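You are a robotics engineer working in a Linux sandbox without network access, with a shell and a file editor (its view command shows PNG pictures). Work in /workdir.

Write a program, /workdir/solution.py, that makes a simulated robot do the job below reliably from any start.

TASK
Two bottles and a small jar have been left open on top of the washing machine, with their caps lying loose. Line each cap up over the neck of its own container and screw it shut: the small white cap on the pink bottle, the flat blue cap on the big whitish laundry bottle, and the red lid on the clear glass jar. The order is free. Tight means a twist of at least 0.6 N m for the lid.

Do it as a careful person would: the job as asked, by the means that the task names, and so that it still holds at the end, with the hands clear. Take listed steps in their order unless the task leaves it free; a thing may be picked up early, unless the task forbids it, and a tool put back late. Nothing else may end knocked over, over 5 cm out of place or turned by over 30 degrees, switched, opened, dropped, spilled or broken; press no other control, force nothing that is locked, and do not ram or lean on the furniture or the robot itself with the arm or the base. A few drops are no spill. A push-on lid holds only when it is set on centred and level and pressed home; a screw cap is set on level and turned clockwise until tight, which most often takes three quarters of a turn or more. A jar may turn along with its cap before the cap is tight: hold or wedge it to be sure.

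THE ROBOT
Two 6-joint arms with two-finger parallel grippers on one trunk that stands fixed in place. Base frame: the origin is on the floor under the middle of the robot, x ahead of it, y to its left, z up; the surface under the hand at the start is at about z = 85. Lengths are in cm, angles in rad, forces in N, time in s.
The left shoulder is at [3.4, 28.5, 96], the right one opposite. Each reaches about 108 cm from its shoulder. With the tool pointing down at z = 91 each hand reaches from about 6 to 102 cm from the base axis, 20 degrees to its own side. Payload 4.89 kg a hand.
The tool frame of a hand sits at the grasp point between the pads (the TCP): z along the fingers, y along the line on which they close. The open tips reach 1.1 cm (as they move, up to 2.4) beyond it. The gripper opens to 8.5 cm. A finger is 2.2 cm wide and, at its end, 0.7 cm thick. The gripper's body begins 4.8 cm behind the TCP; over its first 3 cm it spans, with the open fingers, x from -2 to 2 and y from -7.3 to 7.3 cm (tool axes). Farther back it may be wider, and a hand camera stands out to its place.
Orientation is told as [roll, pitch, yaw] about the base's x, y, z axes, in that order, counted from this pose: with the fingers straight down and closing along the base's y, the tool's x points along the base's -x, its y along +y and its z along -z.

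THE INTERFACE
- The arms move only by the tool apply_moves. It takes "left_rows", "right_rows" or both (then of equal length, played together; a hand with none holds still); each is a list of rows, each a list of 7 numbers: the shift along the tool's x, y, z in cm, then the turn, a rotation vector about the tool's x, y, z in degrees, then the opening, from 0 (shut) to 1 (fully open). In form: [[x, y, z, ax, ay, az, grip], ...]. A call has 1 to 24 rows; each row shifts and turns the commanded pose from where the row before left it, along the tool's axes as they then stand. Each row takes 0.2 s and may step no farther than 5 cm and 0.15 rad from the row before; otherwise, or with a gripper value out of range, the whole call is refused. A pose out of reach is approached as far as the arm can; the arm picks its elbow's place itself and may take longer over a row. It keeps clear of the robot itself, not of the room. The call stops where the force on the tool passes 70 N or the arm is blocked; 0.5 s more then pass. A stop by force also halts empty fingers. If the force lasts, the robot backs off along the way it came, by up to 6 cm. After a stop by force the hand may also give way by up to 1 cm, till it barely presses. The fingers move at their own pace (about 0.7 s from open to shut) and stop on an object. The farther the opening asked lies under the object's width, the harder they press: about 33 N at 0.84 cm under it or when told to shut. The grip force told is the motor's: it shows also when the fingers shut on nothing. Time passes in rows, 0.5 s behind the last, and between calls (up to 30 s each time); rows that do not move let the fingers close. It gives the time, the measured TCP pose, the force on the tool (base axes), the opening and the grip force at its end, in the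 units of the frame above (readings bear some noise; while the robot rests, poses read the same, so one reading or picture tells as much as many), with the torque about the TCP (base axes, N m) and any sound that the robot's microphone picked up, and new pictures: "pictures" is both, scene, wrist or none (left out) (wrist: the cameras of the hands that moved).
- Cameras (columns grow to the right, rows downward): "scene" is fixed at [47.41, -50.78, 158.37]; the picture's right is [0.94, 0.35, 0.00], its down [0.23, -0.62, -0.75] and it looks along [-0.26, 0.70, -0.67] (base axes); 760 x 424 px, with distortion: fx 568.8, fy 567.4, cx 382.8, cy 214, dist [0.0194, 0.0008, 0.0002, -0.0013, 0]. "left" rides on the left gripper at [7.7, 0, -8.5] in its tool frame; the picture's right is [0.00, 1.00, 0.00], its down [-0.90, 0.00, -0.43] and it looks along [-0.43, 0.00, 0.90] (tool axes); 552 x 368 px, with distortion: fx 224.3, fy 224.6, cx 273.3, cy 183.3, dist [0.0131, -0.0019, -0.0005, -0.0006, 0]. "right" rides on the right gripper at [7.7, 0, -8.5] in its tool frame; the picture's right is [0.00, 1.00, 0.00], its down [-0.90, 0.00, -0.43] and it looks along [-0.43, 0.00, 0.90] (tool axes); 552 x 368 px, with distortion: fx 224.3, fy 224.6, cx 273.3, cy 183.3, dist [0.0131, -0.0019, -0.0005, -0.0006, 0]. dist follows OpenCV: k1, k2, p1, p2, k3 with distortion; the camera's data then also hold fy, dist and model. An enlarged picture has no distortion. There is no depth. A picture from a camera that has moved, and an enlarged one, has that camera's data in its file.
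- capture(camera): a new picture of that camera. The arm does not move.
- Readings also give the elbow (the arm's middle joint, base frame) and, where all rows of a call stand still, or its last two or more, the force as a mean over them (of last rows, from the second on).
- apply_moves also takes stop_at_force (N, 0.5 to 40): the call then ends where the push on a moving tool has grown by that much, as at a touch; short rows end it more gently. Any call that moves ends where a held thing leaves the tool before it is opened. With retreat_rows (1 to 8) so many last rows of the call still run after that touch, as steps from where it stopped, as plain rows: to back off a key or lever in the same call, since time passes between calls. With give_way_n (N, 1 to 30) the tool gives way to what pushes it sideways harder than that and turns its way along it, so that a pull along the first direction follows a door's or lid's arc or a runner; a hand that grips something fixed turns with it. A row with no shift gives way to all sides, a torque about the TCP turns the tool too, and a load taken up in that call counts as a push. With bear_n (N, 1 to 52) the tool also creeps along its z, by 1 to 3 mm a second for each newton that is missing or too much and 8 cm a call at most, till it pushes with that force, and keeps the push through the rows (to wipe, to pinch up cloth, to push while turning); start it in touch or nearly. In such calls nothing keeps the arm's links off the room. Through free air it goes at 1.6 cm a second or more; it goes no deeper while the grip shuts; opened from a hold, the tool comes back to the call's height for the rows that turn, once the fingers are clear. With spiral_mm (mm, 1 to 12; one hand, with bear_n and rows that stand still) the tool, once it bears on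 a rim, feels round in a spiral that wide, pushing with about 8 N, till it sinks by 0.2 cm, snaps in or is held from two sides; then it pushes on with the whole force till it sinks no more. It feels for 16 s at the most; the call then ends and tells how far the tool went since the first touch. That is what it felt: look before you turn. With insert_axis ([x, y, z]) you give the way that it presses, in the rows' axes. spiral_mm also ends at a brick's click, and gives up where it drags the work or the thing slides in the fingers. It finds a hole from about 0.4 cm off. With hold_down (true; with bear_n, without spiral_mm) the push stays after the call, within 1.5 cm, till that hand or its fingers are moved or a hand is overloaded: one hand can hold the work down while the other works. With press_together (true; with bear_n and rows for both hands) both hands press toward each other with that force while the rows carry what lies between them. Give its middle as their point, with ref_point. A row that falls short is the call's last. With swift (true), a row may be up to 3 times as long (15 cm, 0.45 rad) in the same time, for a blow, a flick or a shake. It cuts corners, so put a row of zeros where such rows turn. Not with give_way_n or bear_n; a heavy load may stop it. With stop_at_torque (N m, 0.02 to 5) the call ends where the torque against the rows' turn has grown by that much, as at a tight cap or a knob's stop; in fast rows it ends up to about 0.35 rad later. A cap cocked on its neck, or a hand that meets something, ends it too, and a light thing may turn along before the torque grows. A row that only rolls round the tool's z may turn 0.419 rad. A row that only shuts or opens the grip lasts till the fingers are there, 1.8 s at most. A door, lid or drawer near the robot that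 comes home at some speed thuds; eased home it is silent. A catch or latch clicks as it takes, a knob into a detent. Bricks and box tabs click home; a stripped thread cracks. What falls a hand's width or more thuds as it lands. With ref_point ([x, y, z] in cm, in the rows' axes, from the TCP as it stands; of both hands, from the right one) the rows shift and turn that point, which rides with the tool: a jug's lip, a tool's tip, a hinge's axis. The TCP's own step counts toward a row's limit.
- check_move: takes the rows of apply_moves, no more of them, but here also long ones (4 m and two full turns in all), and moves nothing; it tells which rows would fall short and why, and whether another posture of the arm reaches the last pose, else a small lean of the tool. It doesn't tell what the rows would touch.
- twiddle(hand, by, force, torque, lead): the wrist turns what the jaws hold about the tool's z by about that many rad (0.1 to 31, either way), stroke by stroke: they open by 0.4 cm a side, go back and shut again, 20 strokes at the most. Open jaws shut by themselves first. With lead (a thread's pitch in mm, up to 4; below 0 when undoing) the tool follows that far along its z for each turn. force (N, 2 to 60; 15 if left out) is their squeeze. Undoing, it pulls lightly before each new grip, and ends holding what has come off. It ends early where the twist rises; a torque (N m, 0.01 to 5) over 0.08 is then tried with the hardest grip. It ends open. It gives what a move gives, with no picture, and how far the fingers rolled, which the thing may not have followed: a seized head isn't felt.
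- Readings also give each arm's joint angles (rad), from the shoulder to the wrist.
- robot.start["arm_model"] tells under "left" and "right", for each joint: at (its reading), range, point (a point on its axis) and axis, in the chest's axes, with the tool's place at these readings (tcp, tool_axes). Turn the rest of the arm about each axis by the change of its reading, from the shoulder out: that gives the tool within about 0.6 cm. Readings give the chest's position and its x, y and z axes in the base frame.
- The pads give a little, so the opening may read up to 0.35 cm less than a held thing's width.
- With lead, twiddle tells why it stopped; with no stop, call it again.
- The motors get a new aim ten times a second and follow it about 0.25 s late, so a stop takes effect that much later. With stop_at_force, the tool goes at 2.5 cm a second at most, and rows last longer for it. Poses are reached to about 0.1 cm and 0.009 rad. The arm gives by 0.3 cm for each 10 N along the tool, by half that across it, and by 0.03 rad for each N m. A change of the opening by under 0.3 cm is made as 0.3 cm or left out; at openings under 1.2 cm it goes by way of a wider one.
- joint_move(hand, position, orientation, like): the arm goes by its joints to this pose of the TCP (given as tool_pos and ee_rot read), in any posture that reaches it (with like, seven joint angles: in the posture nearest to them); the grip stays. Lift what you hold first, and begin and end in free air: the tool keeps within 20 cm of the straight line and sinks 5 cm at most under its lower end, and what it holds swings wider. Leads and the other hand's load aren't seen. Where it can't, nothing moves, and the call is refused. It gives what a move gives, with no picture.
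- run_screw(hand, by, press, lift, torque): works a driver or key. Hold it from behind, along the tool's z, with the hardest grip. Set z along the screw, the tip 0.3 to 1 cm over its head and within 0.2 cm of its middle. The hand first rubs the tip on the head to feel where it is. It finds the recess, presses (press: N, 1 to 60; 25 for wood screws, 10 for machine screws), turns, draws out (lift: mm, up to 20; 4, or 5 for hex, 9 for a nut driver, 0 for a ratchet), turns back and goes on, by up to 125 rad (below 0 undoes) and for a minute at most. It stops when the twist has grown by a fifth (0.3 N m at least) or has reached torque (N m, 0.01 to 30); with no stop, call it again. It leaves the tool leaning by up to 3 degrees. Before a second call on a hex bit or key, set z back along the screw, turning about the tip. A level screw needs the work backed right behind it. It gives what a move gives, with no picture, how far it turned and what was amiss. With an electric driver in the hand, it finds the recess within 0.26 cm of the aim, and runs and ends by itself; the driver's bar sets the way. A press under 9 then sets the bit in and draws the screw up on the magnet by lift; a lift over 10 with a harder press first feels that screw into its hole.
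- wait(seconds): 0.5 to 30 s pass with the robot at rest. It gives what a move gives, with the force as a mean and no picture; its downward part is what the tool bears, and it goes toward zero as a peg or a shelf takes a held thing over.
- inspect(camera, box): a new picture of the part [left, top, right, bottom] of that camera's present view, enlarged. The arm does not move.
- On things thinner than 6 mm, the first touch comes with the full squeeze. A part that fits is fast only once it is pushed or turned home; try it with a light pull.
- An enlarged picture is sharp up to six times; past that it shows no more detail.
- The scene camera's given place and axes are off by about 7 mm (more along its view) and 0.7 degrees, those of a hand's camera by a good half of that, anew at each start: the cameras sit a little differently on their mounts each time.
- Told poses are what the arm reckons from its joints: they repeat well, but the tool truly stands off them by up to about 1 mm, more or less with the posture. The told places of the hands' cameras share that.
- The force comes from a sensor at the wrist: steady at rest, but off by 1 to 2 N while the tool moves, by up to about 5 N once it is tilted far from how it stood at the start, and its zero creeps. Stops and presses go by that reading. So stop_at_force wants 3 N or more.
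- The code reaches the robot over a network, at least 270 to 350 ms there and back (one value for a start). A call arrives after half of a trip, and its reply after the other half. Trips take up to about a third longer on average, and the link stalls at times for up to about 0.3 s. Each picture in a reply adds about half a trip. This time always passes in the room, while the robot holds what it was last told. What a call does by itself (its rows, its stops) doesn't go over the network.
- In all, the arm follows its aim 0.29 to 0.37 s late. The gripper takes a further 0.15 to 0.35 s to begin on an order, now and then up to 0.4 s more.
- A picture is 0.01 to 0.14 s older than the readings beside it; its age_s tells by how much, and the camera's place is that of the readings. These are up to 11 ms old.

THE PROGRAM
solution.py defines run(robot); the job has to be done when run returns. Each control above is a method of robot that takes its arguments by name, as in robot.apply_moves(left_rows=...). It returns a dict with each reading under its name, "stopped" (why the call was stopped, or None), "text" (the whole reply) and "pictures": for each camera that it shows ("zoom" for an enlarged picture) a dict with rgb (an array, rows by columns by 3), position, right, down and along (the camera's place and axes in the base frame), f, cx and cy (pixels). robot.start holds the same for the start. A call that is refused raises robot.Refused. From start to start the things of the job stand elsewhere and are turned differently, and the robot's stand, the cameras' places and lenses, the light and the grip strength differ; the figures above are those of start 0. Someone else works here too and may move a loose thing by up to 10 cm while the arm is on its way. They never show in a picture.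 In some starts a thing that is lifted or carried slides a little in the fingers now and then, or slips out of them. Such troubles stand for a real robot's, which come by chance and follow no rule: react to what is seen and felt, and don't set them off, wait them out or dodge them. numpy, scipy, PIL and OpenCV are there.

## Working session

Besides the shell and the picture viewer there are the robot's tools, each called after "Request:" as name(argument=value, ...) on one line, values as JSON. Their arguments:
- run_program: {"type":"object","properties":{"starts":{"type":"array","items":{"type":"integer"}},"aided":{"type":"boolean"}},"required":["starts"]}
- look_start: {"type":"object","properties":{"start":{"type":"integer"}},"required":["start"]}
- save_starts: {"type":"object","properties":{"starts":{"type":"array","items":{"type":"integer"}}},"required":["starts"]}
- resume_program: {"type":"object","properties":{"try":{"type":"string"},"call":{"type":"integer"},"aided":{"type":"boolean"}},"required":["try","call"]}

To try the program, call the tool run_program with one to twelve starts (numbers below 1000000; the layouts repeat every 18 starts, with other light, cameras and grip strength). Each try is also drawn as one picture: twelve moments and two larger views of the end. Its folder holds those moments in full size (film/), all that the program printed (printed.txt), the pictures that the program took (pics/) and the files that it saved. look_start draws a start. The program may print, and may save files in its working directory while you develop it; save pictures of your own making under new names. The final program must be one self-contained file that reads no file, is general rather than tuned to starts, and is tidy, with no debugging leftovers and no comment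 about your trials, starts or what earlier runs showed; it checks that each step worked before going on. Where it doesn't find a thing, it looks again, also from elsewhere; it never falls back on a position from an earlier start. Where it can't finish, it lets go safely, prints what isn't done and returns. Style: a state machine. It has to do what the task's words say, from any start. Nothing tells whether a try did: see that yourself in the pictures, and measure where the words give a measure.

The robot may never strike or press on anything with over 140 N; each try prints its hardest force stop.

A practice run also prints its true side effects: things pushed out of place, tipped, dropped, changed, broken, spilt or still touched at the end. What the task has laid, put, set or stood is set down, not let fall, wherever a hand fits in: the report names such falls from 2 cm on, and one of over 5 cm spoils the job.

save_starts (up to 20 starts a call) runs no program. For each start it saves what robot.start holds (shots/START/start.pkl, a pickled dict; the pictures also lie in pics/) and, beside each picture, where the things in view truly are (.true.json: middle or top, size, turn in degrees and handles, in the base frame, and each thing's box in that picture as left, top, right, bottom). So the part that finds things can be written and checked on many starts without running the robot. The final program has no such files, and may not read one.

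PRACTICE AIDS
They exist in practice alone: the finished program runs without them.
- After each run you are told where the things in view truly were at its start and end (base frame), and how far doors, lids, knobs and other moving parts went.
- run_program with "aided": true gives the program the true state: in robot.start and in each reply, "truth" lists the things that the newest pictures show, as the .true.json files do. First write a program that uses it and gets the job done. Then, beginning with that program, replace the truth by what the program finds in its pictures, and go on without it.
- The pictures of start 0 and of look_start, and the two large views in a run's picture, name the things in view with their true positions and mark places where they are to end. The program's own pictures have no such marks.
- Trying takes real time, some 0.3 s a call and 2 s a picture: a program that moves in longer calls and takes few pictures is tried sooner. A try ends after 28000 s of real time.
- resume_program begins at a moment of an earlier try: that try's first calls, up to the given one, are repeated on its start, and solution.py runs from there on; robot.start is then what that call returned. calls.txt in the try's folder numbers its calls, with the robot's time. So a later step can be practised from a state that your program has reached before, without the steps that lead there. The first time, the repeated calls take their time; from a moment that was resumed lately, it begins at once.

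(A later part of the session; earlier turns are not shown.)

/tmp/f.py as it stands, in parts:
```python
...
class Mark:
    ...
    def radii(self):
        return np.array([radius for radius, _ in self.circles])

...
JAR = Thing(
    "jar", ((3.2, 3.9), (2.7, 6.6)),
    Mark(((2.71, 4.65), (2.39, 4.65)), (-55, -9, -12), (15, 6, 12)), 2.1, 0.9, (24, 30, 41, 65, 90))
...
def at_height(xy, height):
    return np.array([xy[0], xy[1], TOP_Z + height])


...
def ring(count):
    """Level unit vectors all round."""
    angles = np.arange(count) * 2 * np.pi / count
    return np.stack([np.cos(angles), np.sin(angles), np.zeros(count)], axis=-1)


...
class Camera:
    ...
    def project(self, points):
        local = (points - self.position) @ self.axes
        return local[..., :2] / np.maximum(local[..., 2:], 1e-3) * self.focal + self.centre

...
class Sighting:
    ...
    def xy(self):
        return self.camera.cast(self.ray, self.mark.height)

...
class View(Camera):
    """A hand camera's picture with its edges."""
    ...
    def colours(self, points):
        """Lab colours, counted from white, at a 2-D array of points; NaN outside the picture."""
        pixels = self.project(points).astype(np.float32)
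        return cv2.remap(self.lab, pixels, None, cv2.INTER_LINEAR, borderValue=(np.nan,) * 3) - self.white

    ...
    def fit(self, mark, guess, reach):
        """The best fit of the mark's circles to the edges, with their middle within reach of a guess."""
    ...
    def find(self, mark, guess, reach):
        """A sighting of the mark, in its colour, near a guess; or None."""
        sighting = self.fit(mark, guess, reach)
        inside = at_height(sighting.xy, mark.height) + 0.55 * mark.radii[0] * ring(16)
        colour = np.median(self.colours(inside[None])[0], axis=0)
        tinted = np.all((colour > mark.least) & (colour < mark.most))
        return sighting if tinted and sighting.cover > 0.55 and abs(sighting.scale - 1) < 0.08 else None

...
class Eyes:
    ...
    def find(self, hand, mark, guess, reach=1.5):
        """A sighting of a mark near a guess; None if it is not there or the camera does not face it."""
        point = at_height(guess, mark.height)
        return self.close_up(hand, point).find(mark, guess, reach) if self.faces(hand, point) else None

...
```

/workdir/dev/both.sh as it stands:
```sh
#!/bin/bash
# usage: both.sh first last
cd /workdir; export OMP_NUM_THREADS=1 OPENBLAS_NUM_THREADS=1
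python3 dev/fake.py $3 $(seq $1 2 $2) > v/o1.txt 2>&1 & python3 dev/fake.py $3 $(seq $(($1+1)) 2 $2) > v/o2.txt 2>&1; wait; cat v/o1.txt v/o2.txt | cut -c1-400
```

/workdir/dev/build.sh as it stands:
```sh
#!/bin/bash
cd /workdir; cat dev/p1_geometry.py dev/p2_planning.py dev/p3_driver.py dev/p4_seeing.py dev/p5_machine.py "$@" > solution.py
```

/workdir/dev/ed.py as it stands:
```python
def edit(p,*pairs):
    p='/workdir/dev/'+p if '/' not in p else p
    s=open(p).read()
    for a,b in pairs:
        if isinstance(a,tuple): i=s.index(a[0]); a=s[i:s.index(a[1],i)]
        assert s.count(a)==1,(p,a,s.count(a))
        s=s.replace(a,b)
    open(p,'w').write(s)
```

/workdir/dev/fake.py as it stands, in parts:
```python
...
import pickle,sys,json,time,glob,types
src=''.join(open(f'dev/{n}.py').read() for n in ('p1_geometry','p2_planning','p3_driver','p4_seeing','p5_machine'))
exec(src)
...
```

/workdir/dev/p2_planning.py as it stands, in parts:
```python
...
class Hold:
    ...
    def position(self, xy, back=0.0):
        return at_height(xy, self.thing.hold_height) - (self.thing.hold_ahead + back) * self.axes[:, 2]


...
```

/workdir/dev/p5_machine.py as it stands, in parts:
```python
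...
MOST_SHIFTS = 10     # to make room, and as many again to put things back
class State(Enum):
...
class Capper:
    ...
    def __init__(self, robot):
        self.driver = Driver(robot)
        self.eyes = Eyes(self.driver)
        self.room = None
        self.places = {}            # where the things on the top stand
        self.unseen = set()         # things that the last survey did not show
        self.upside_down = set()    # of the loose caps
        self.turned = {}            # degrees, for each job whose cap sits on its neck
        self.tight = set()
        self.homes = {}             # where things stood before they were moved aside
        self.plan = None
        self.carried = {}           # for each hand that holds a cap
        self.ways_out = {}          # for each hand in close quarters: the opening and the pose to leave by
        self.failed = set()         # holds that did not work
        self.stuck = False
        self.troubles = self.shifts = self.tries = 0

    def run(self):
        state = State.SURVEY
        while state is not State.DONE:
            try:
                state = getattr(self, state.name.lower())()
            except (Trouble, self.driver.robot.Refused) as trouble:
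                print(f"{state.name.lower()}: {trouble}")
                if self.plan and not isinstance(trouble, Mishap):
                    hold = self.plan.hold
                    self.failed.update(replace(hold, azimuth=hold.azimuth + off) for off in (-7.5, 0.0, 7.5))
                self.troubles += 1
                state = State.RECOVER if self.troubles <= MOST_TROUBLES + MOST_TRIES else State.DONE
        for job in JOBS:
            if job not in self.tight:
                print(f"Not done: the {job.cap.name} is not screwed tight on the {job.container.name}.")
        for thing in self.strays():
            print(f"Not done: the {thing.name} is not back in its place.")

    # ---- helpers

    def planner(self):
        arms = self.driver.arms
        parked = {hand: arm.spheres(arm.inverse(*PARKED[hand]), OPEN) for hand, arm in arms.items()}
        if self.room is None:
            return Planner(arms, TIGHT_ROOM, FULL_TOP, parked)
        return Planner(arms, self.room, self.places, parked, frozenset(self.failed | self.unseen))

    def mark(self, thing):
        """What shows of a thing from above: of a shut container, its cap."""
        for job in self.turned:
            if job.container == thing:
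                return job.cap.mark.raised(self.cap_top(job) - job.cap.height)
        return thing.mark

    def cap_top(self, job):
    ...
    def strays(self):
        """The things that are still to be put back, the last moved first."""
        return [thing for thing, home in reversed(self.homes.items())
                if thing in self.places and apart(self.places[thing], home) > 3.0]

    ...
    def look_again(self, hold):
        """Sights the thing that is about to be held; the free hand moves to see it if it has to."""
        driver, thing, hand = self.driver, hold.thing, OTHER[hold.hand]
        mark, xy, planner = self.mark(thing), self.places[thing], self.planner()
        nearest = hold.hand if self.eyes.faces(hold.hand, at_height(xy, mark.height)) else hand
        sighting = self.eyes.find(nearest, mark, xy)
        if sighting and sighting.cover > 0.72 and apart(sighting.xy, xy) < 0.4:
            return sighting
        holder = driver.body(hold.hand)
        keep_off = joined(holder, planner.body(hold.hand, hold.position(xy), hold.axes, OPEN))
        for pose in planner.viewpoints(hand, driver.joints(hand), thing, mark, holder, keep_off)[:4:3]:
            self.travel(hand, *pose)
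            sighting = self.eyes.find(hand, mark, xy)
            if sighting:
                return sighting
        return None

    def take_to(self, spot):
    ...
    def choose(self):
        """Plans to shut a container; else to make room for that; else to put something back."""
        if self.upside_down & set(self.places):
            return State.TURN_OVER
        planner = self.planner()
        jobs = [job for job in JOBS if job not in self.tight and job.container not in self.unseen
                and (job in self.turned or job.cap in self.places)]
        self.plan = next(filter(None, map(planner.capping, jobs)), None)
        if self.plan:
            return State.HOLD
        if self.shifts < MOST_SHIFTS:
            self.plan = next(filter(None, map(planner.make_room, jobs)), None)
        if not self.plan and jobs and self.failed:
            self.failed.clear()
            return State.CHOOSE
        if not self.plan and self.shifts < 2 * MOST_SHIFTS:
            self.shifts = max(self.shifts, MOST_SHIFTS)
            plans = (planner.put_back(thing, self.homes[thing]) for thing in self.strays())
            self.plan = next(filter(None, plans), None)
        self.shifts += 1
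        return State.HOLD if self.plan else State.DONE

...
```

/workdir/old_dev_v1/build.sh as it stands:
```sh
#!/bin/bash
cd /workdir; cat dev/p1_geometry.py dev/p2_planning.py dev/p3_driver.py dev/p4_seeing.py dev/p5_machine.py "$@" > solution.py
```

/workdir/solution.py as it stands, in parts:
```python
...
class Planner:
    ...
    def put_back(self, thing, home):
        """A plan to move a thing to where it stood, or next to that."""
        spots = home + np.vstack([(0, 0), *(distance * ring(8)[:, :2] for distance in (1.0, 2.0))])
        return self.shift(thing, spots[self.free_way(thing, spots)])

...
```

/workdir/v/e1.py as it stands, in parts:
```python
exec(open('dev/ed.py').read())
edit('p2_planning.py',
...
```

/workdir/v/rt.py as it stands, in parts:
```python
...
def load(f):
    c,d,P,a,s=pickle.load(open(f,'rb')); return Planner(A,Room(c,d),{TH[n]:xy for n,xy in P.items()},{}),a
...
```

View /workdir/v/out.png

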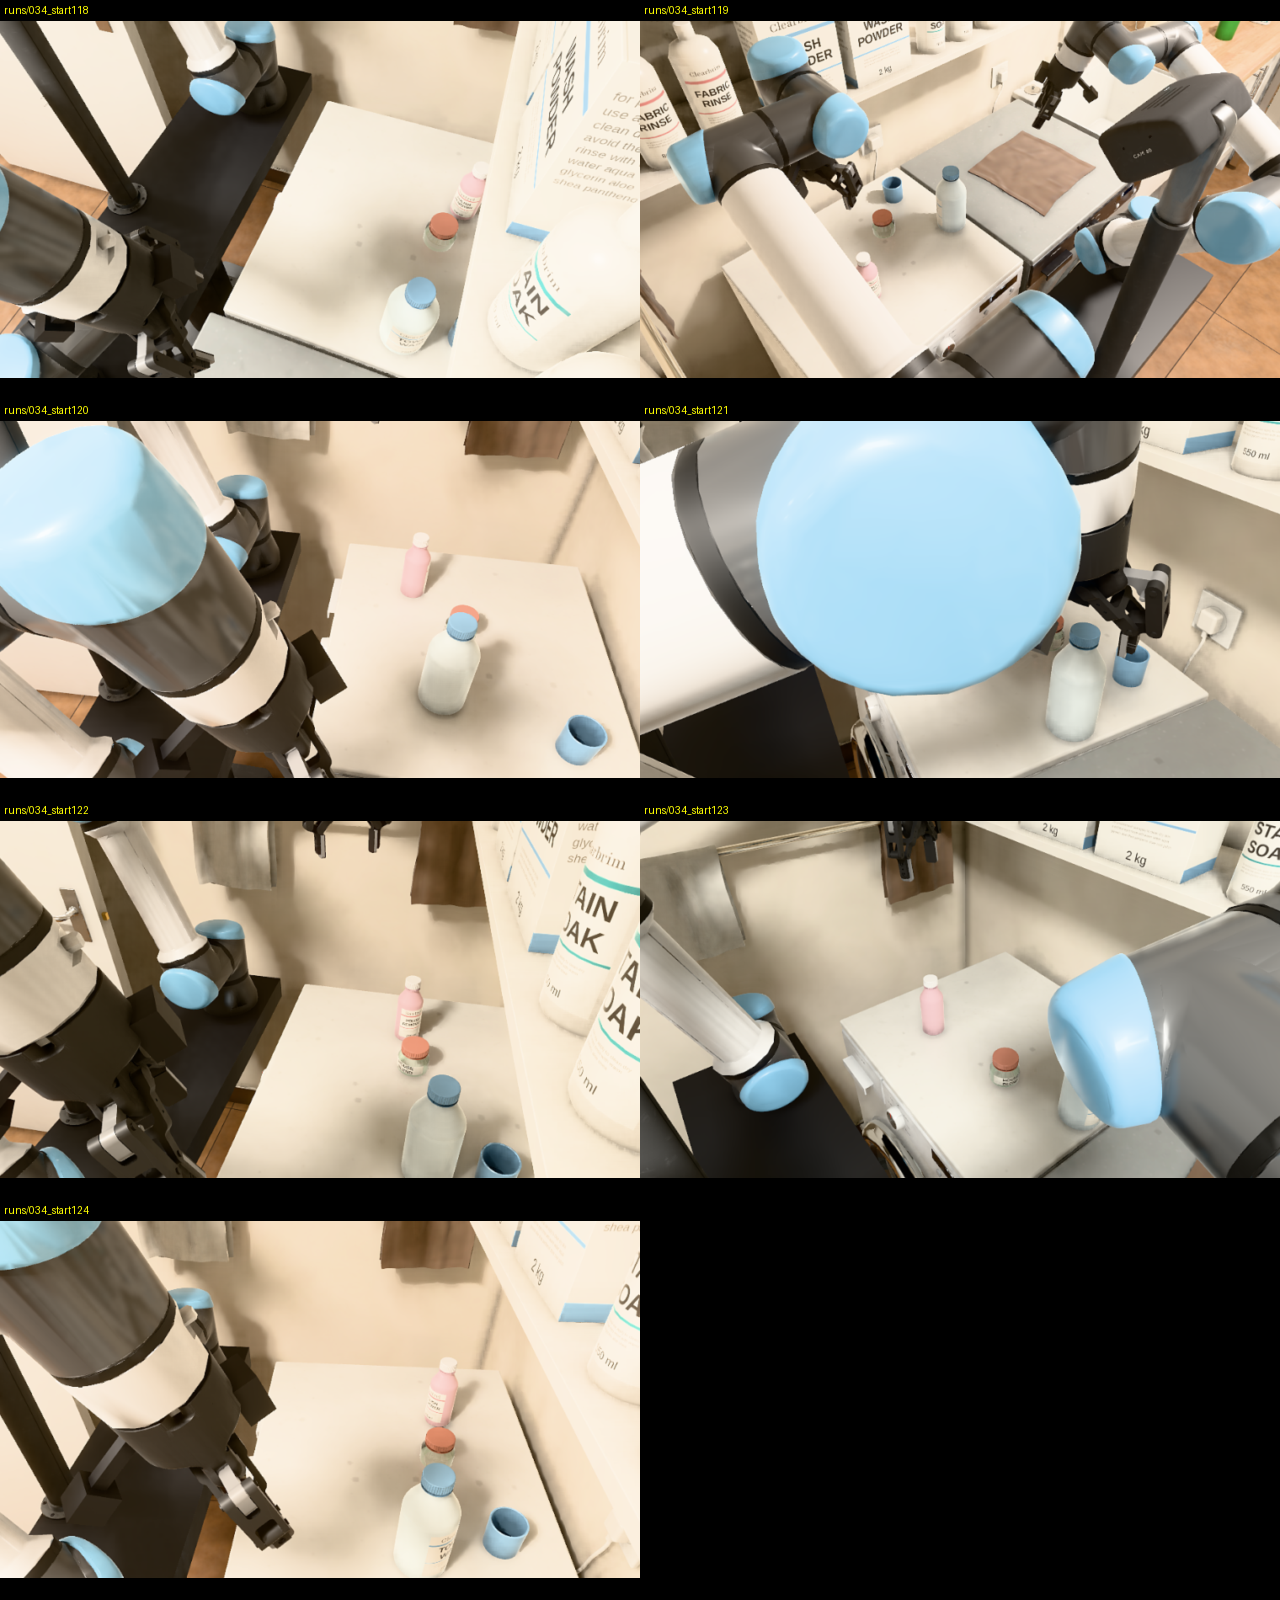

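```bash
cd /workdir; cat dev/p4_seeing.py
```

```text
# ---------------------------------------------------------------------- seeing

CELL = 0.25
GRID = np.stack(np.meshgrid(np.arange(14.0, 92.0, CELL), np.arange(-44.0, 58.0, CELL), indexing="ij"), axis=-1)
CAP_WALL = 0.2
AGREED = 0.7         # sightings of one thing lie within this of each other
ROUGHLY_AGREED = 1.8  # or this, until the cameras are calibrated
CLEAR_PART = 0.575   # the upper part of a hand's picture, which its fingers leave free


class Camera:
    """A pinhole camera, and its pose once the error of its mount is allowed for."""

    def __init__(self, picture):
        self.focal = np.array([picture["f"], picture.get("fy", picture["f"])])
        self.centre = np.array([picture["cx"], picture["cy"]])
        self.size = np.array(picture["rgb"].shape[1::-1])
        self.told_position = np.array(picture["position"], float)
        self.told_axes = np.array([picture["right"], picture["down"], picture["along"]], float).T
        self.correct(np.zeros(6))

    def correct(self, error):
        self.position = self.told_position + self.told_axes @ error[:3]
        self.axes = self.told_axes @ Rotation.from_rotvec(error[3:]).as_matrix()

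    def project(self, points):
        local = (points - self.position) @ self.axes
        return local[..., :2] / np.maximum(local[..., 2:], 1e-3) * self.focal + self.centre

    def cast(self, rays, height):
        """Where rays, given in the camera's axes, meet the level at this height."""
        rays = rays @ self.axes.T
        return self.position[:2] + rays[..., :2] * (TOP_Z + height - self.position[2]) / rays[..., 2:]


@dataclass
class Sighting:
    """A thing's first circle, as one picture shows it."""
    hand: str
    camera: Camera
    mark: Mark
    ray: np.ndarray    # from the camera to the circle's middle, in the camera's axes
    scale: float       # its size against the size expected
    cover: float       # the part of it that shows

    @property
    def xy(self):
        return self.camera.cast(self.ray, self.mark.height)

    @property
    def direction(self):
        return unit(self.camera.axes @ self.ray)


def middle_of(sightings):
    return np.median([sighting.xy for sighting in sightings], axis=0)


class View(Camera):
    """A hand camera's picture with its edges."""

    def __init__(self, hand, picture, error):
        super().__init__(picture)
        self.correct(error)
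        self.hand = hand
        rgb = picture["rgb"]
        if "dist" in picture:
            matrix = np.array([[self.focal[0], 0, self.centre[0]], [0, self.focal[1], self.centre[1]], [0, 0, 1]])
            maps = cv2.initUndistortRectifyMap(
                matrix, np.array(picture["dist"], float), None, matrix, rgb.shape[1::-1], cv2.CV_32FC1)
            rgb = cv2.remap(rgb, *maps, cv2.INTER_CUBIC, borderMode=cv2.BORDER_REPLICATE)
        self.lab = cv2.GaussianBlur(cv2.cvtColor(rgb.astype(np.float32) / 255, cv2.COLOR_RGB2Lab), (0, 0), 1.0)
        colours = self.lab.reshape(-1, 3)
        self.white = np.median(colours[colours[:, 0] >= np.median(colours[:, 0])], axis=0)
        self.edge_ends, self.edge_weights = self._edges()

    def _edges(self):
        """Bits of edge one pixel long: the rays to both ends, and how far each stands out of the grain."""
        tensor = np.sum((cv2.Scharr(self.lab, -1, 1, 0) + 1j * cv2.Scharr(self.lab, -1, 0, 1)) ** 2, axis=-1)
        slope = np.sqrt(np.abs(tensor)).astype(np.float32) / 32
        normals = np.dstack([np.cos(np.angle(tensor) / 2), np.sin(np.angle(tensor) / 2)]).astype(np.float32)
        pixels = np.dstack(np.indices(slope.shape, dtype=np.float32)[::-1])
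        before, after = (cv2.remap(slope, pixels + side * normals, None, cv2.INTER_LINEAR) for side in (-1, 1))
        grain = max(np.median(slope), 0.08)
        crest = (slope >= before) & (slope > after) & (slope > 2.5 * grain)
        crest[:2] = crest[-2:] = crest[:, :2] = crest[:, -2:] = False
        slope, before, after, normals = slope[crest], before[crest], after[crest], normals[crest]
        middles = pixels[crest] + normals * (0.5 * (before - after) / (before - 2 * slope + after))[:, None]
        halves = normals[:, ::-1] * (-0.5, 0.5)
        ends = (np.array([middles - halves, middles + halves]) - self.centre) / self.focal
        return np.pad(ends, ((0, 0), (0, 0), (0, 1)), constant_values=1.0), np.clip((slope / grain - 2) / 3, 0, 1)

    def edges_on(self, mark):
        """The edges laid on each circle's level: places, outward normals, shares of the circle, its number.

        Edges may face either way on the first circle.  Of the others only the near half counts.
        """
        steep = unit(self.edge_ends[0] @ self.axes.T)[:, 2] < -0.3
        parts = []
        for number, (radius, height) in enumerate(mark.circles):
            first, second = self.cast(self.edge_ends[:, steep], height)
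            shares = self.edge_weights[steep] * apart(first, second) / (2 * np.pi * radius)
            normals = unit(second - first)[:, ::-1] * (-1, 1)
            normals *= np.sign(dot(normals, self.position[:2] - first))[:, None]
            for side in (1,) if number else (1, -1):
                parts.append(((first + second) / 2, side * normals, shares, np.full(len(shares), number)))
        return [np.concatenate(part) for part in zip(*parts)]

    @staticmethod
    def votes(mark, edges, first_cell, cell, shape):
        """For each cell, the share of the circles whose edges point to it as their middle."""
        places, normals, shares, numbers = edges
        cells = (places - mark.radii[numbers, None] * normals - first_cell) / cell + 0.5
        return np.histogram2d(*cells.T, shape, [(0, shape[0]), (0, shape[1])], weights=shares)[0]

    def colours(self, points):
        """Lab colours, counted from white, at a 2-D array of points; NaN outside the picture."""
        pixels = self.project(points).astype(np.float32)
        return cv2.remap(self.lab, pixels, None, cv2.INTER_LINEAR, borderValue=(np.nan,) * 3) - self.white

    def level_colours(self, height):
        return self.colours(np.dstack([GRID, np.full(GRID.shape[:2], TOP_Z + height)]))

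    def likeness(self, mark):
        """How much each cell of GRID looks like the middle of this mark."""
        votes = self.votes(mark, self.edges_on(mark), GRID[0, 0], CELL, GRID.shape[:2])
        circles = 2 * np.pi * (cv2.GaussianBlur(votes, (0, 0), 1.0) - cv2.GaussianBlur(votes, (0, 0), 4.0))
        colours = self.level_colours(mark.height)
        tinted = np.all((colours > mark.least) & (colours < mark.most), axis=-1)
        likeness = np.maximum(circles, 0) * cv2.blur(tinted.astype(float), (5, 5))
        return cv2.GaussianBlur(cv2.dilate(likeness, np.ones((3, 3))), (0, 0), 1.2)

    def fit(self, mark, guess, reach):
        """The best fit of the mark's circles to the edges, with their middle within reach of a guess."""
        edges = self.edges_on(mark)
        near = apart(edges[0], guess) < mark.radii.max() + 1.5 * reach
        edges = [part[near] for part in edges]
        offsets = np.arange(-reach, reach, 0.05)
        grid = guess + np.stack(np.meshgrid(offsets, offsets, indexing="ij"), axis=-1)
        votes = cv2.GaussianBlur(self.votes(mark, edges, grid[0, 0], 0.05, grid.shape[:2]), (0, 0), 2.0)
        fits = [self._refine(mark, edges, middle) for middle in itertools.islice(peaks(votes, grid, 0.35), 5)]
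        return max(fits, key=lambda fit: fit[0])[1]

    def _refine(self, mark, edges, middle):
        """Draws the circles to the edges near them; gives a merit and the sighting."""
        places, normals, shares, numbers = edges
        radii, scale = mark.radii[numbers], 1.0
        for tolerance in (0.2, 0.15, 0.1, 0.08, 0.06, 0.06):
            outward = unit(places - middle)
            misses = apart(places, middle) - scale * radii
            weights = shares * (dot(outward, normals) > 0.94) * np.maximum(1 - (misses / tolerance) ** 2, 0) ** 2
            terms = np.column_stack([outward, radii])
            stiffness = terms.T @ (terms * weights[:, None]) + 0.005 * np.eye(3)
            step = np.linalg.solve(stiffness, terms.T @ (weights * misses))
            middle, scale = middle + step[:2], scale + step[2]
        covers = [circle_cover(outward, shares * (weights > 0) * (numbers == n)) for n in range(len(mark.circles))]
        clutter = shares[(numbers == 0) & (misses < -0.2 * radii)].sum() / 2
        ray = (at_height(middle, mark.height) - self.position) @ self.axes
        merit = covers[0] + 0.6 * sum(covers[1:]) - 0.3 * min(clutter, 1.0) - 2 * abs(scale - 1)
        return merit, Sighting(self.hand, self, mark, ray, scale, covers[0])

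    def find(self, mark, guess, reach):
        """A sighting of the mark, in its colour, near a guess; or None."""
        sighting = self.fit(mark, guess, reach)
        inside = at_height(sighting.xy, mark.height) + 0.55 * mark.radii[0] * ring(16)
        colour = np.median(self.colours(inside[None])[0], axis=0)
        tinted = np.all((colour > mark.least) & (colour < mark.most))
        return sighting if tinted and sighting.cover > 0.55 and abs(sighting.scale - 1) < 0.08 else None

    def find_close(self, mark, guess, reach):
        """The same in the hand's shade: colour does not count, and right at the guess a faint one will do."""
        sighting = self.fit(mark, guess, reach)
        least_cover = 0.38 if apart(sighting.xy, guess) < 0.45 else 0.55
        return sighting if sighting.cover > least_cover and abs(sighting.scale - 1) < 0.08 else None

    def shows_hollow(self, sighting):
        """Whether a cap that was sighted lies upside down: then the inner edge of its wall shows all round."""
        radius = sighting.scale * sighting.mark.radii[0] - CAP_WALL
        places, normals, shares, _ = self.edges_on(replace(sighting.mark, circles=((radius, sighting.mark.height),)))
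        outward = unit(places - sighting.xy)
        on_circle = (dot(outward, normals) > 0.94) & (np.abs(apart(places, sighting.xy) - radius) < 0.09)
        return circle_cover(outward, shares * on_circle) > 0.5


def circle_cover(outward, shares):
    """The part of a circle that bits of edge cover, from their directions and their shares of it."""
    sectors = np.histogram(np.arctan2(outward[:, 1], outward[:, 0]), 36, (-np.pi, np.pi), weights=shares)[0]
    return np.minimum(1.3 * 36 * sectors, 1).mean()


def peaks(values, grid, spacing, least=-1.0):
    """The places of a map's peaks, the highest first."""
    values = values.copy()
    while values.max() > least:
        place = grid[np.unravel_index(values.argmax(), values.shape)]
        values[apart(grid, place) < spacing] = least
        yield place


def likely_places(views, mark):
    """The two places that look most like this mark in all the views together."""
    yield from itertools.islice(peaks(sum(view.likeness(mark) for view in views), GRID, 3.0, 0.12), 2)


def find_room(views):
    """Finds the washer's top as a rectangle of known size with darker ground all round it."""
    steps = np.zeros((2, *GRID.shape[:2]))
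    for view in views:
        lightness = view.level_colours(0.0)[..., 0]
        for axis in (0, 1):
            rise = np.roll(lightness, -2, axis) - np.roll(lightness, 2, axis)
            steps[axis] += np.nan_to_num(np.tanh(rise / 10))
    depth, width = np.round(np.array(Room.SIZE) / CELL).astype(int)
    along_y, along_x = np.cumsum(steps[0], axis=1), np.cumsum(steps[1], axis=0)
    ends, sides = along_y[:, width:] - along_y[:, :-width], along_x[depth:] - along_x[:-depth]
    match = ends[:-depth] - ends[depth:] + sides[:, :-width] - sides[:, width:]
    return Room(GRID[np.unravel_index(match.argmax(), match.shape)])


class Eyes:
    """The two hand cameras."""

    def __init__(self, driver):
        self.driver = driver
        self.errors = {hand: np.zeros(6) for hand in HANDS}
        self.cameras = {hand: Camera(driver.reading["pictures"][hand]) for hand in HANDS}
        self.mounts = {}
        self.early_views = []   # taken before the calibration, which corrects them
        self.calibrated = False
        for hand, camera in self.cameras.items():
            axes = driver.axes(hand)
            self.mounts[hand] = (camera.position - driver.position(hand)) @ axes, axes.T @ camera.axes

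    def camera(self, hand):
        """A hand's camera where it stands now."""
        camera, (position, axes) = self.cameras[hand], self.mounts[hand]
        camera.told_position = self.driver.position(hand) + self.driver.axes(hand) @ position
        camera.told_axes = self.driver.axes(hand) @ axes
        camera.correct(self.errors[hand])
        return camera

    def faces(self, hand, point):
        """Whether a point is well inside the picture and is seen from above."""
        camera = self.camera(hand)
        across, down = camera.project(point) / camera.size
        distance = apart(point, camera.position)
        in_picture = 0.07 < across < 0.93 and 0.05 < down < (0.75 if abs(across - 0.5) < 0.1 else CLEAR_PART)
        return in_picture and distance < 75.0 and camera.position[2] - point[2] > 0.47 * distance

    def view(self, hand, picture):
        view = View(hand, picture, self.errors[hand])
        if not self.calibrated:
            self.early_views.append(view)
        return view

    def overview(self, hand):
        picture = self.driver.robot.capture(camera=hand)["pictures"][hand]
        clear = picture["rgb"][:int(CLEAR_PART * len(picture["rgb"]))]
        return self.view(hand, {**picture, "rgb": clear})

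    def close_up(self, hand, *points, span=4.5):
        """An enlarged view of what lies within span of these points."""
        camera, points = self.camera(hand), np.array(points)
        halves = camera.focal[0] * span / np.maximum((points - camera.position) @ camera.axes[:, 2:], 1.0)
        low, high = (camera.project(points) - halves).min(axis=0), (camera.project(points) + halves).max(axis=0)
        half = np.clip(max(high - low) / 2, 31, camera.size[1] / 2)
        middle = np.clip((low + high) / 2, half, camera.size - half)
        box = [int(edge) for edge in (*(middle - half), *(middle + half))]
        return self.view(hand, self.driver.robot.inspect(camera=hand, box=box)["pictures"]["zoom"])

    def find(self, hand, mark, guess, reach=1.5):
        """A sighting of a mark near a guess; None if it is not there or the camera does not face it."""
        point = at_height(guess, mark.height)
        return self.close_up(hand, point).find(mark, guess, reach) if self.faces(hand, point) else None

    def calibrate(self, groups):
        """Sets the mounts' errors so that the sightings in each group, all of one thing, agree."""
        def misses(errors, groups):
            rows = [errors / np.tile([0.3, 0.3, 0.3, 0.004, 0.004, 0.004], 2)]
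            self.errors = dict(zip(HANDS, errors.reshape(2, 6)))
            for view in self.early_views:
                view.correct(self.errors[view.hand])
            for group in filter(None, groups):
                places = np.array([sighting.xy for sighting in group])
                rows.append((places - places.mean(axis=0)).ravel() / 0.1)
                for sighting, xy in zip(group, places):
                    distance = apart(at_height(xy, sighting.mark.height), sighting.camera.position)
                    scale = sighting.scale * distance / np.linalg.norm(sighting.ray)
                    rows.append([(scale - 1) * sighting.mark.radii[0] / 0.08])
            return np.concatenate(rows)

        errors = np.zeros(12)
        for tolerance in (1.0, 0.5, 0.3):
            kept = [[sighting for sighting in group if apart(sighting.xy, middle_of(group)) < tolerance]
                    for group in groups]
            errors = least_squares(misses, errors, loss="soft_l1", x_scale="jac", args=(kept,)).x
            misses(errors, kept)
        self.calibrated = True


class Search:
    """The search for one thing, over the pictures from several lookouts."""

    def __init__(self, eyes, mark, known):
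        self.eyes, self.mark, self.known = eyes, mark, known
        self.sightings = []

    def look(self, hand, views):
        """Looks closely where the thing was last seen and where the views hint at it."""
        guesses = [sighting.xy for sighting in self.sightings[-1:]] + ([] if self.known is None else [self.known])
        tried = []
        for guess in itertools.chain(guesses, likely_places(views, self.mark)):
            if all(apart(guess, other) > 2.0 for other in tried):
                tried.append(guess)
                sighting = self.eyes.find(hand, self.mark, guess, 2.5)
                self.sightings += [sighting] if sighting else []
                if sighting and any(sighting is witness for witness in self.witnesses()):
                    return

    def witnesses(self):
        """The most sightings that agree on a place: the known one, or one seen from different directions."""
        def convincing(group):
            directions = np.array([sighting.direction for sighting in group])
            return (np.min(directions @ directions.T) < np.cos(np.radians(15.0))
                    or self.known is not None and apart(self.known, group[0].xy) < 0.8)

        tolerance = AGREED if self.eyes.calibrated else ROUGHLY_AGREED
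        groups = [[other for other in self.sightings if apart(other.xy, sighting.xy) < tolerance]
                  for sighting in self.sightings]
        return max(filter(convincing, groups), key=len, default=[])
```

```bash
cd /workdir; ls runs/034_start124/pics | sed -n '150,260p' | grep png | tr '\n' ' '; echo; sed -n '249,255p;299,311p' runs/034_start124/calls.txt | cut -c1-200; echo; grep -v apply_moves runs/034_start118/calls.txt | sed -n '95,150p' | tr '\n' ';'
```

```text
280_zoom.png 281_zoom.png 282_zoom.png 283_zoom.png 284_zoom.png 285_left.png 286_zoom.png 287_zoom.png 288_zoom.png 291_zoom.png 295_right.png 296_zoom.png 297_zoom.png 298_zoom.png 299_zoom.png 300_zoom.png 301_zoom.png 302_zoom.png 303_left.png 304_zoom.png 305_zoom.png 306_zoom.png 308_zoom.png 313_right.png 314_zoom.png 315_zoom.png 316_zoom.png 317_zoom.png 318_zoom.png 319_zoom.png 320_zoom.png 321_left.png 322_zoom.png 323_zoom.png 325_zoom.png 330_right.png 331_zoom.png 332_zoom.png 333_zoom.png 334_zoom.png 335_zoom.png 336_zoom.png 337_zoom.png 338_left.png 339_zoom.png 340_zoom.png 341_zoom.png 343_zoom.png 354_right.png 355_zoom.png 356_zoom.png 357_zoom.png 358_zoom.png 359_zoom.png 360_zoom.png 361_left.png 
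249 422.0 s inspect
250 427.9 s apply_moves
251 428.3 s inspect
252 431.2 s apply_moves
253 432.9 s apply_moves
254 435.7 s apply_moves
255 436.1 s capture
299 483.5 s inspect
300 489.5 s apply_moves
301 489.9 s inspect
302 491.4 s apply_moves
303 495.8 s apply_moves
304 498.5 s apply_moves
305 500.2 s apply_moves
306 505.4 s apply_moves
307 507.0 s apply_moves
308 508.9 s apply_moves
309 511.3 s apply_moves
310 515.2 s apply_moves
311 515.5 s capture

301 498.6 s capture;302 499.1 s inspect;303 499.7 s inspect;304 500.3 s inspect;305 500.9 s inspect;306 501.5 s inspect;307 502.1 s inspect;308 502.6 s inspect;309 503.2 s inspect;310 503.8 s capture;311 504.4 s inspect;312 505.0 s inspect;313 505.5 s inspect;314 506.2 s inspect;315 506.8 s inspect;318 517.0 s inspect;323 529.1 s inspect;330 540.5 s inspect;384 639.8 s capture;385 640.5 s inspect;386 641.1 s inspect;387 641.7 s inspect;388 642.3 s inspect;389 642.9 s inspect;390 643.5 s capture;391 644.0 s inspect;392 644.6 s inspect;394 649.9 s inspect;405 676.4 s capture;406 676.9 s inspect;407 677.5 s inspect;408 678.1 s inspect;409 678.8 s inspect;410 679.3 s capture;411 679.9 s inspect;412 680.5 s inspect;413 681.0 s inspect;
```

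```bash
cd /workdir; cat > dev/j6.py <<'EOF'
import sys,json,glob
exec(''.join(open(f'dev/{n}.py').read() for n in ('p1_geometry','p2_planning','p3_driver','p4_seeing')))
from PIL import Image, ImageDraw
d=sys.argv[1]; guess=np.array(eval(sys.argv[2])); ims=[]
for n in sys.argv[3:]:
    f=glob.glob(f'{d}/pics/{n}_*.png')[0]; j=json.load(open(f[:-4]+'.json')); rgb=np.array(Image.open(f).convert('RGB'))
    if not ims: print(list(j))
    v=View('left',{**j,'rgb':rgb},np.zeros(6)); m=JAR.mark; s=v.fit(m,guess,1.5)
    col=np.median(v.colours((at_height(s.xy,m.height)+0.55*m.radii[0]*ring(16))[None])[0],axis=0)
    print(n,v.position.round(1),s.xy.round(2),round(s.cover,2),round(s.scale,3),col.round(1),bool(v.find(m,guess,1.5)),v.white.round())
    im=Image.fromarray(rgb); dr=ImageDraw.Draw(im)
    for p in v.project(at_height(s.xy,m.height)+m.radii[0]*s.scale*ring(24)): dr.ellipse([*(p-1.5),*(p+1.5)],fill=(255,0,0))
    ims.append(im.resize((400,400)))
M=Image.new('RGB',(400*len(ims),400)); [M.paste(im,(400*i,0)) for i,im in enumerate(ims)]; M.save('v/out.png')
EOF
python3 dev/j6.py runs/034_start124 "(61.7,10.5)" 291 308 325 343; ls runs/034_start118/pics | grep png | tr '\n' ' ' | sed 's/_zoom.png//g'
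```

```text
['position', 'right', 'down', 'along', 'f', 'cx', 'cy', 'age_s']
291 [47.7  8.6 99.5] [61.57 10.07] 0.97 0.99 [-16.6  -4.8   3.3] True [81. -3.  9.]
308 [47.5  8.6 99.5] [61.61 10.08] 0.76 0.982 [-16.2  -4.9   3.4] True [85. -3.  9.]
325 [47.6  8.5 99.5] [61.66 10.08] 0.84 0.975 [-16.2  -4.5   3. ] True [84. -3.  9.]
343 [47.5  8.6 99.6] [61.56 10.07] 0.81 0.983 [-16.8  -4.8   3.4] True [85. -3.  9.]
000_left.png 000_right.png 000_scene.png 003_right.png 005 006 007 008 009 010 011 012 013_left.png 015 016 017 018 019 020 021 022 023 029_left.png 030 031 032 033 034 035 036 039_left.png 040 041 042 043 044 045 046 054_right.png 055 056 057 058 059 060 063_right.png 064 065 066 067 068 069 079 097 109 117 195_right.png 196 197 198 200 201 202 203 204_left.png 205 206 207 214 229 236 292_right.png 293 294 295 296 298 299 300 301_left.png 302 303 304 307 318_right.png 319 320 321 322 323 324 325_left.png 326 327 332 334 336 344_right.png 345 346 347 348 349 350 351 352 353_left.png 354 355 356 357 358 361 367 374 431_right.png 432 433 434 435 436 437_left.png 438 439 442 453_right.png 454 455 456 457 458_left.png 459 460 461 
```

View /workdir/v/out.png

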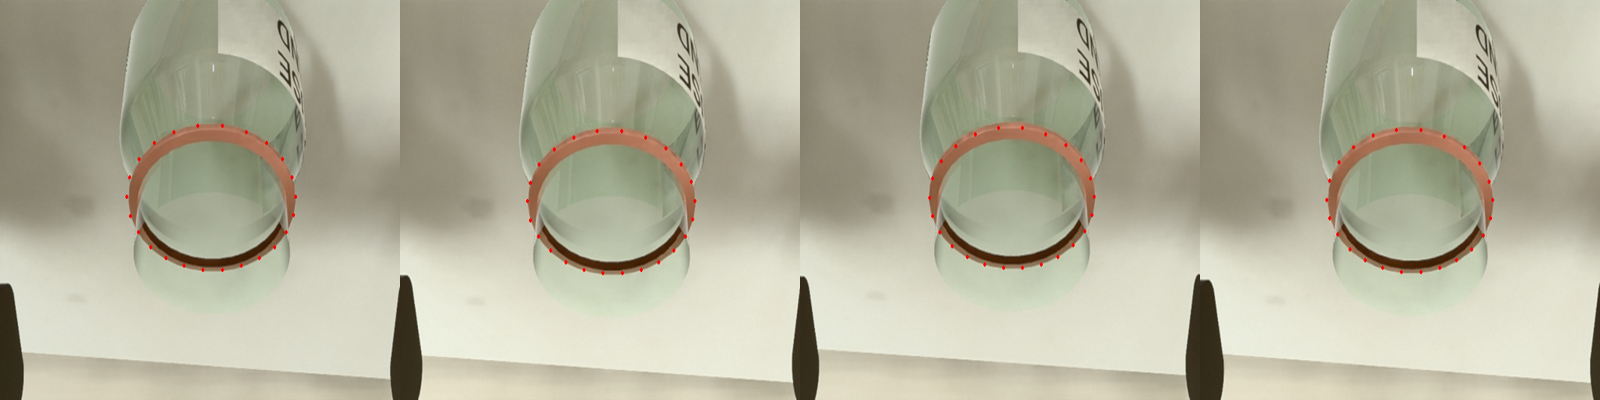

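```bash
cd /workdir; python3 dev/j6.py runs/034_start118 "(43.5,11.1)" 327 332 334 336
```

```text
['position', 'right', 'down', 'along', 'f', 'cx', 'cy', 'age_s']
327 [ 35.9  33.3 135.6] [42.    9.61] 0.0 1.0 [nan nan nan] False [79.  2. 13.]
332 [ 51.   21.  101.1] [42.62  9.64] 0.1 1.004 [-11.9  -3.7   1.7] False [90.  2. 12.]
334 [ 47.7  10.8 107. ] [43.32 11.71] 0.08 1.005 [-8.1  0.3  1.8] False [66.  1.  9.]
336 [ 43.2   4.3 114. ] [41.92 10.83] 0.06 1.012 [-4.1  0.4  0.9] False [58.  1.  9.]
```

View /workdir/v/out.png

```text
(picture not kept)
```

```bash
cd /workdir; python3 - <<'EOF'
from PIL import Image
d='runs/034_start118/pics/'
fs=['318_right','344_right','325_left','353_left']
ims=[Image.open(d+f+'.png').convert('RGB') for f in fs]; w,h=ims[0].size
M=Image.new('RGB',(2*w,2*h)); [M.paste(im,(i%2*w,i//2*h)) for i,im in enumerate(ims)]; M.save('v/out2.png')
EOF
cat dev/p3_driver.py | head -30
```

```text
# ---------------------------------------------------------------------- moving

class Trouble(Exception):
    """A step did not work out."""


class Mishap(Trouble):
    """A thing was moved or has slipped, which is no fault of the plan."""


class Driver:
    """Turns tool poses into the robot's rows and keeps its latest readings."""

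    def __init__(self, robot):
        self.robot = robot
        self.reading = robot.start
        self.arms = {hand: Arm(hand, robot.start) for hand in HANDS}
        self.opening = dict.fromkeys(HANDS, OPEN)
        self.sunk = dict.fromkeys(HANDS, 0.0)   # how far a hand's aim lies beyond it after pressing

    def position(self, hand):
        return np.array(self.reading[f"{hand}_tool_pos"])

    def axes(self, hand):
        return Rotation.from_euler("xyz", self.reading[f"{hand}_ee_rot"]).as_matrix() @ FINGERS_DOWN

    def yaw(self, hand):
        return np.degrees(self.reading[f"{hand}_ee_rot"][2])
```

View /workdir/v/out2.png

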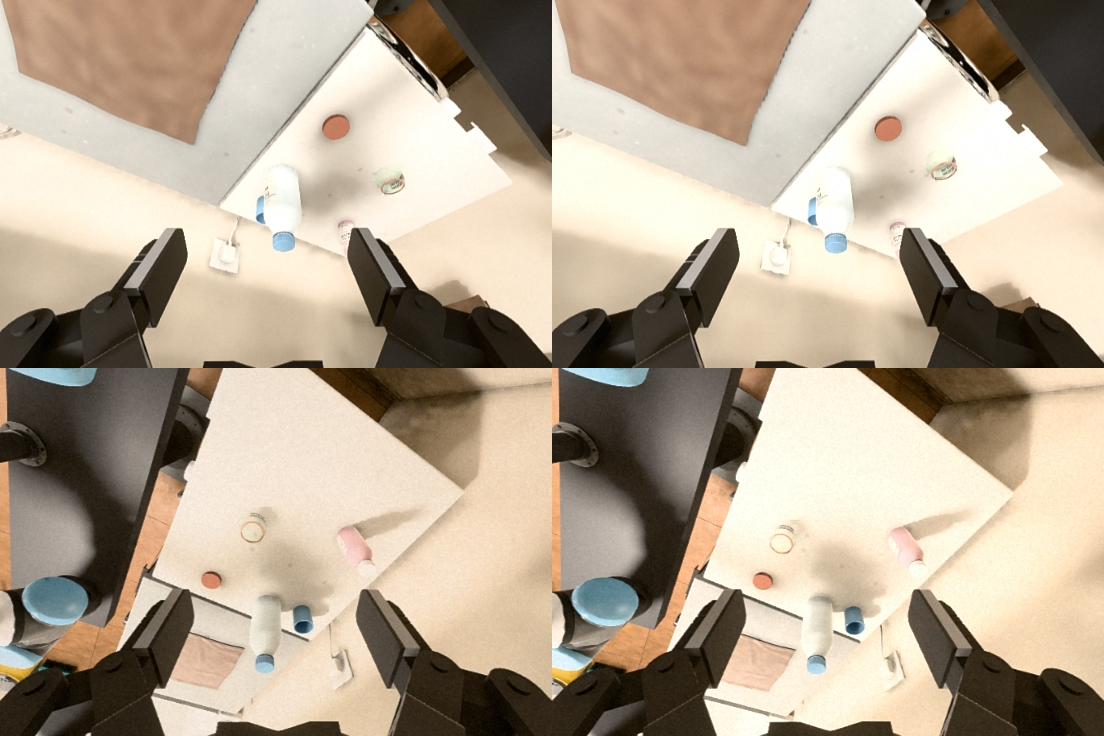

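```bash
cd /workdir; python3 - <<'EOF'
exec(open('dev/ed.py').read())
edit('p5_machine.py',
('''            sighting = self.eyes.find(hand, mark, xy)
            if sighting:
                return sighting
        return None
''','''            sighting = self.eyes.find(hand, mark, xy)
            if sighting:
                break
        return sighting
'''),
('''        """Sights the thing that is about to be held; the free hand moves to see it if it has to."""''',
 '''        """Sights the thing that is about to be held; in doubt, the free hand moves to see it if there is room."""'''),
('''        self.failed = set()         # holds that did not work
''','''        self.doubted = set()        # holds with which something went wrong
        self.failed = set()         # and those that are no longer to be used
'''),
('''                if self.plan and not isinstance(trouble, Mishap):
                    hold = self.plan.hold
                    self.failed.update(replace(hold, azimuth=hold.azimuth + off) for off in (-7.5, 0.0, 7.5))
''','''                if self.plan:
                    self.blame(self.plan.hold, trouble)
'''),
('''    # ---- helpers

''','''    # ---- helpers

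    def blame(self, hold, trouble):
        """Gives a hold and those next to it up, unless it has only met with its first mishap."""
        if hold in self.doubted or not isinstance(trouble, Mishap):
            self.failed.update(replace(hold, azimuth=hold.azimuth + off) for off in (-7.5, 0.0, 7.5))
        self.doubted.add(hold)

'''),
(('        if not self.plan and jobs and self.failed:','        self.shifts += 1'),
'''        if not self.plan and self.shifts < 2 * MOST_SHIFTS and not (jobs and self.failed):
            self.shifts = max(self.shifts, MOST_SHIFTS)
            plans = (planner.put_back(thing, self.homes[thing]) for thing in self.strays())
            self.plan = next(filter(None, plans), None)
        if not self.plan and self.failed:
            self.failed.clear()
            return State.CHOOSE
'''))
EOF
dev/build.sh; awk 'length>120' solution.py | wc -l; sed -n '/    def choose/,/    def hold(/p' solution.py; timeout 400 dev/both.sh 18 33 | grep -v "is tight" | cut -c1-250
```

```text
0
    def choose(self):
        """Plans to shut a container; else to make room for that; else to put something back."""
        if self.upside_down & set(self.places):
            return State.TURN_OVER
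        planner = self.planner()
        jobs = [job for job in JOBS if job not in self.tight and job.container not in self.unseen
                and (job in self.turned or job.cap in self.places)]
        self.plan = next(filter(None, map(planner.capping, jobs)), None)
        if self.plan:
            return State.HOLD
        if self.shifts < MOST_SHIFTS:
            self.plan = next(filter(None, map(planner.make_room, jobs)), None)
        if not self.plan and self.shifts < 2 * MOST_SHIFTS and not (jobs and self.failed):
            self.shifts = max(self.shifts, MOST_SHIFTS)
            plans = (planner.put_back(thing, self.homes[thing]) for thing in self.strays())
            self.plan = next(filter(None, plans), None)
        if not self.plan and self.failed:
            self.failed.clear()
            return State.CHOOSE
        self.shifts += 1
        return State.HOLD if self.plan else State.DONE

    def hold(self):
18 3 t=444 calls=197 pics=81 worst=(1.21, 'tighten') off=0.1 cpu=19 cal5335436 n=5
20 3 t=386 calls=176 pics=64 worst=(1.02, 'fetch') off=0.0 cpu=17 cal4355434 n=3
22 3 t=477 calls=203 pics=87 worst=(1.15, 'line_up') off=0.1 cpu=14 cal4535436 n=5
24 3 t=478 calls=213 pics=82 worst=(1.2, 'tighten') off=0.1 cpu=22 cal5345545 n=5
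26 3 t=392 calls=181 pics=67 worst=(1.1, 'tighten') off=0.0 cpu=14 cal5355436 n=3
28 3 t=499 calls=216 pics=87 worst=(1.2, 'tighten') off=0.1 cpu=13 cal5344546 n=5
30 3 t=517 calls=230 pics=82 worst=(-8.01, 'survey', 'left', array([ 45.,  45., 122.]), 18, -8.0, True, 1) off=0.1 cpu=17 cal4365534 n=5
32 3 t=488 calls=221 pics=79 worst=(-1.57, 'survey', 'left', array([ 48.,  35., 120.]), 18, -1.6, True, 1) off=0.1 cpu=18 cal5344534 n=5
19 3 t=400 calls=187 pics=71 worst=(1.21, 'tighten') off=0.0 cpu=13 cal5345536 n=3
21 3 t=486 calls=209 pics=95 worst=(1.15, 'line_up') off=0.0 cpu=19 cal4364546 n=6
23 3 t=424 calls=187 pics=71 worst=(1.17, 'tighten') off=0.1 cpu=7 cal4365534 n=3
25 3 t=456 calls=211 pics=82 worst=(1.15, 'line_up') off=0.0 cpu=19 cal3545545 n=5
27 3 t=415 calls=181 pics=73 worst=(1.15, 'line_up') off=0.0 cpu=14 cal3364544 n=3
29 3 t=438 calls=192 pics=81 worst=(1.2, 'tighten') off=0.1 cpu=22 cal4465434 n=5
31 3 t=442 calls=196 pics=83 worst=(1.16, 'tighten') off=0.0 cpu=20 cal4355546 n=5
33 3 t=435 calls=182 pics=84 worst=(1.23, 'run_down') off=0.1 cpu=13 cal5454546 n=5
```

```bash
cd /workdir; dev/build.sh; cp solution.py dev/final_v3.py; python3 -c "import solution; print('ok')"; diff dev/final_v2.py solution.py | head -70; grep -n "open(\|truth\|pickle\|import " solution.py; ls runs | tail -3
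```

```text
ok
1320c1320,1321
<         self.failed = set()         # holds that did not work
---
>         self.doubted = set()        # holds with which something went wrong
>         self.failed = set()         # and those that are no longer to be used
1331,1333c1332,1333
<                 if self.plan and not isinstance(trouble, Mishap):
<                     hold = self.plan.hold
<                     self.failed.update(replace(hold, azimuth=hold.azimuth + off) for off in (-7.5, 0.0, 7.5))
---
>                 if self.plan:
>                     self.blame(self.plan.hold, trouble)
1343a1344,1349
>     def blame(self, hold, trouble):
>         """Gives a hold and those next to it up, unless it has only met with its first mishap."""
>         if hold in self.doubted or not isinstance(trouble, Mishap):
>             self.failed.update(replace(hold, azimuth=hold.azimuth + off) for off in (-7.5, 0.0, 7.5))
>         self.doubted.add(hold)
> 
1433c1439
<         """Sights the thing that is about to be held; the free hand moves to see it if it has to."""
---
>         """Sights the thing that is about to be held; in doubt, the free hand moves to see it if there is room."""
1446,1447c1452,1453
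<                 return sighting
<         return None
---
>                 break
>         return sighting
1601,1604c1607
<         if not self.plan and jobs and self.failed:
<             self.failed.clear()
<             return State.CHOOSE
<         if not self.plan and self.shifts < 2 * MOST_SHIFTS:
---
>         if not self.plan and self.shifts < 2 * MOST_SHIFTS and not (jobs and self.failed):
1607a1611,1613
>         if not self.plan and self.failed:
>             self.failed.clear()
>             return State.CHOOSE
11:import functools
12:import itertools
13:from dataclasses import dataclass, replace
14:from enum import Enum, auto
16:import cv2
17:import numpy as np
18:from scipy.optimize import least_squares
19:from scipy.spatial.distance import cdist
20:from scipy.spatial.transform import Rotation
034_start122
034_start123
034_start124
```

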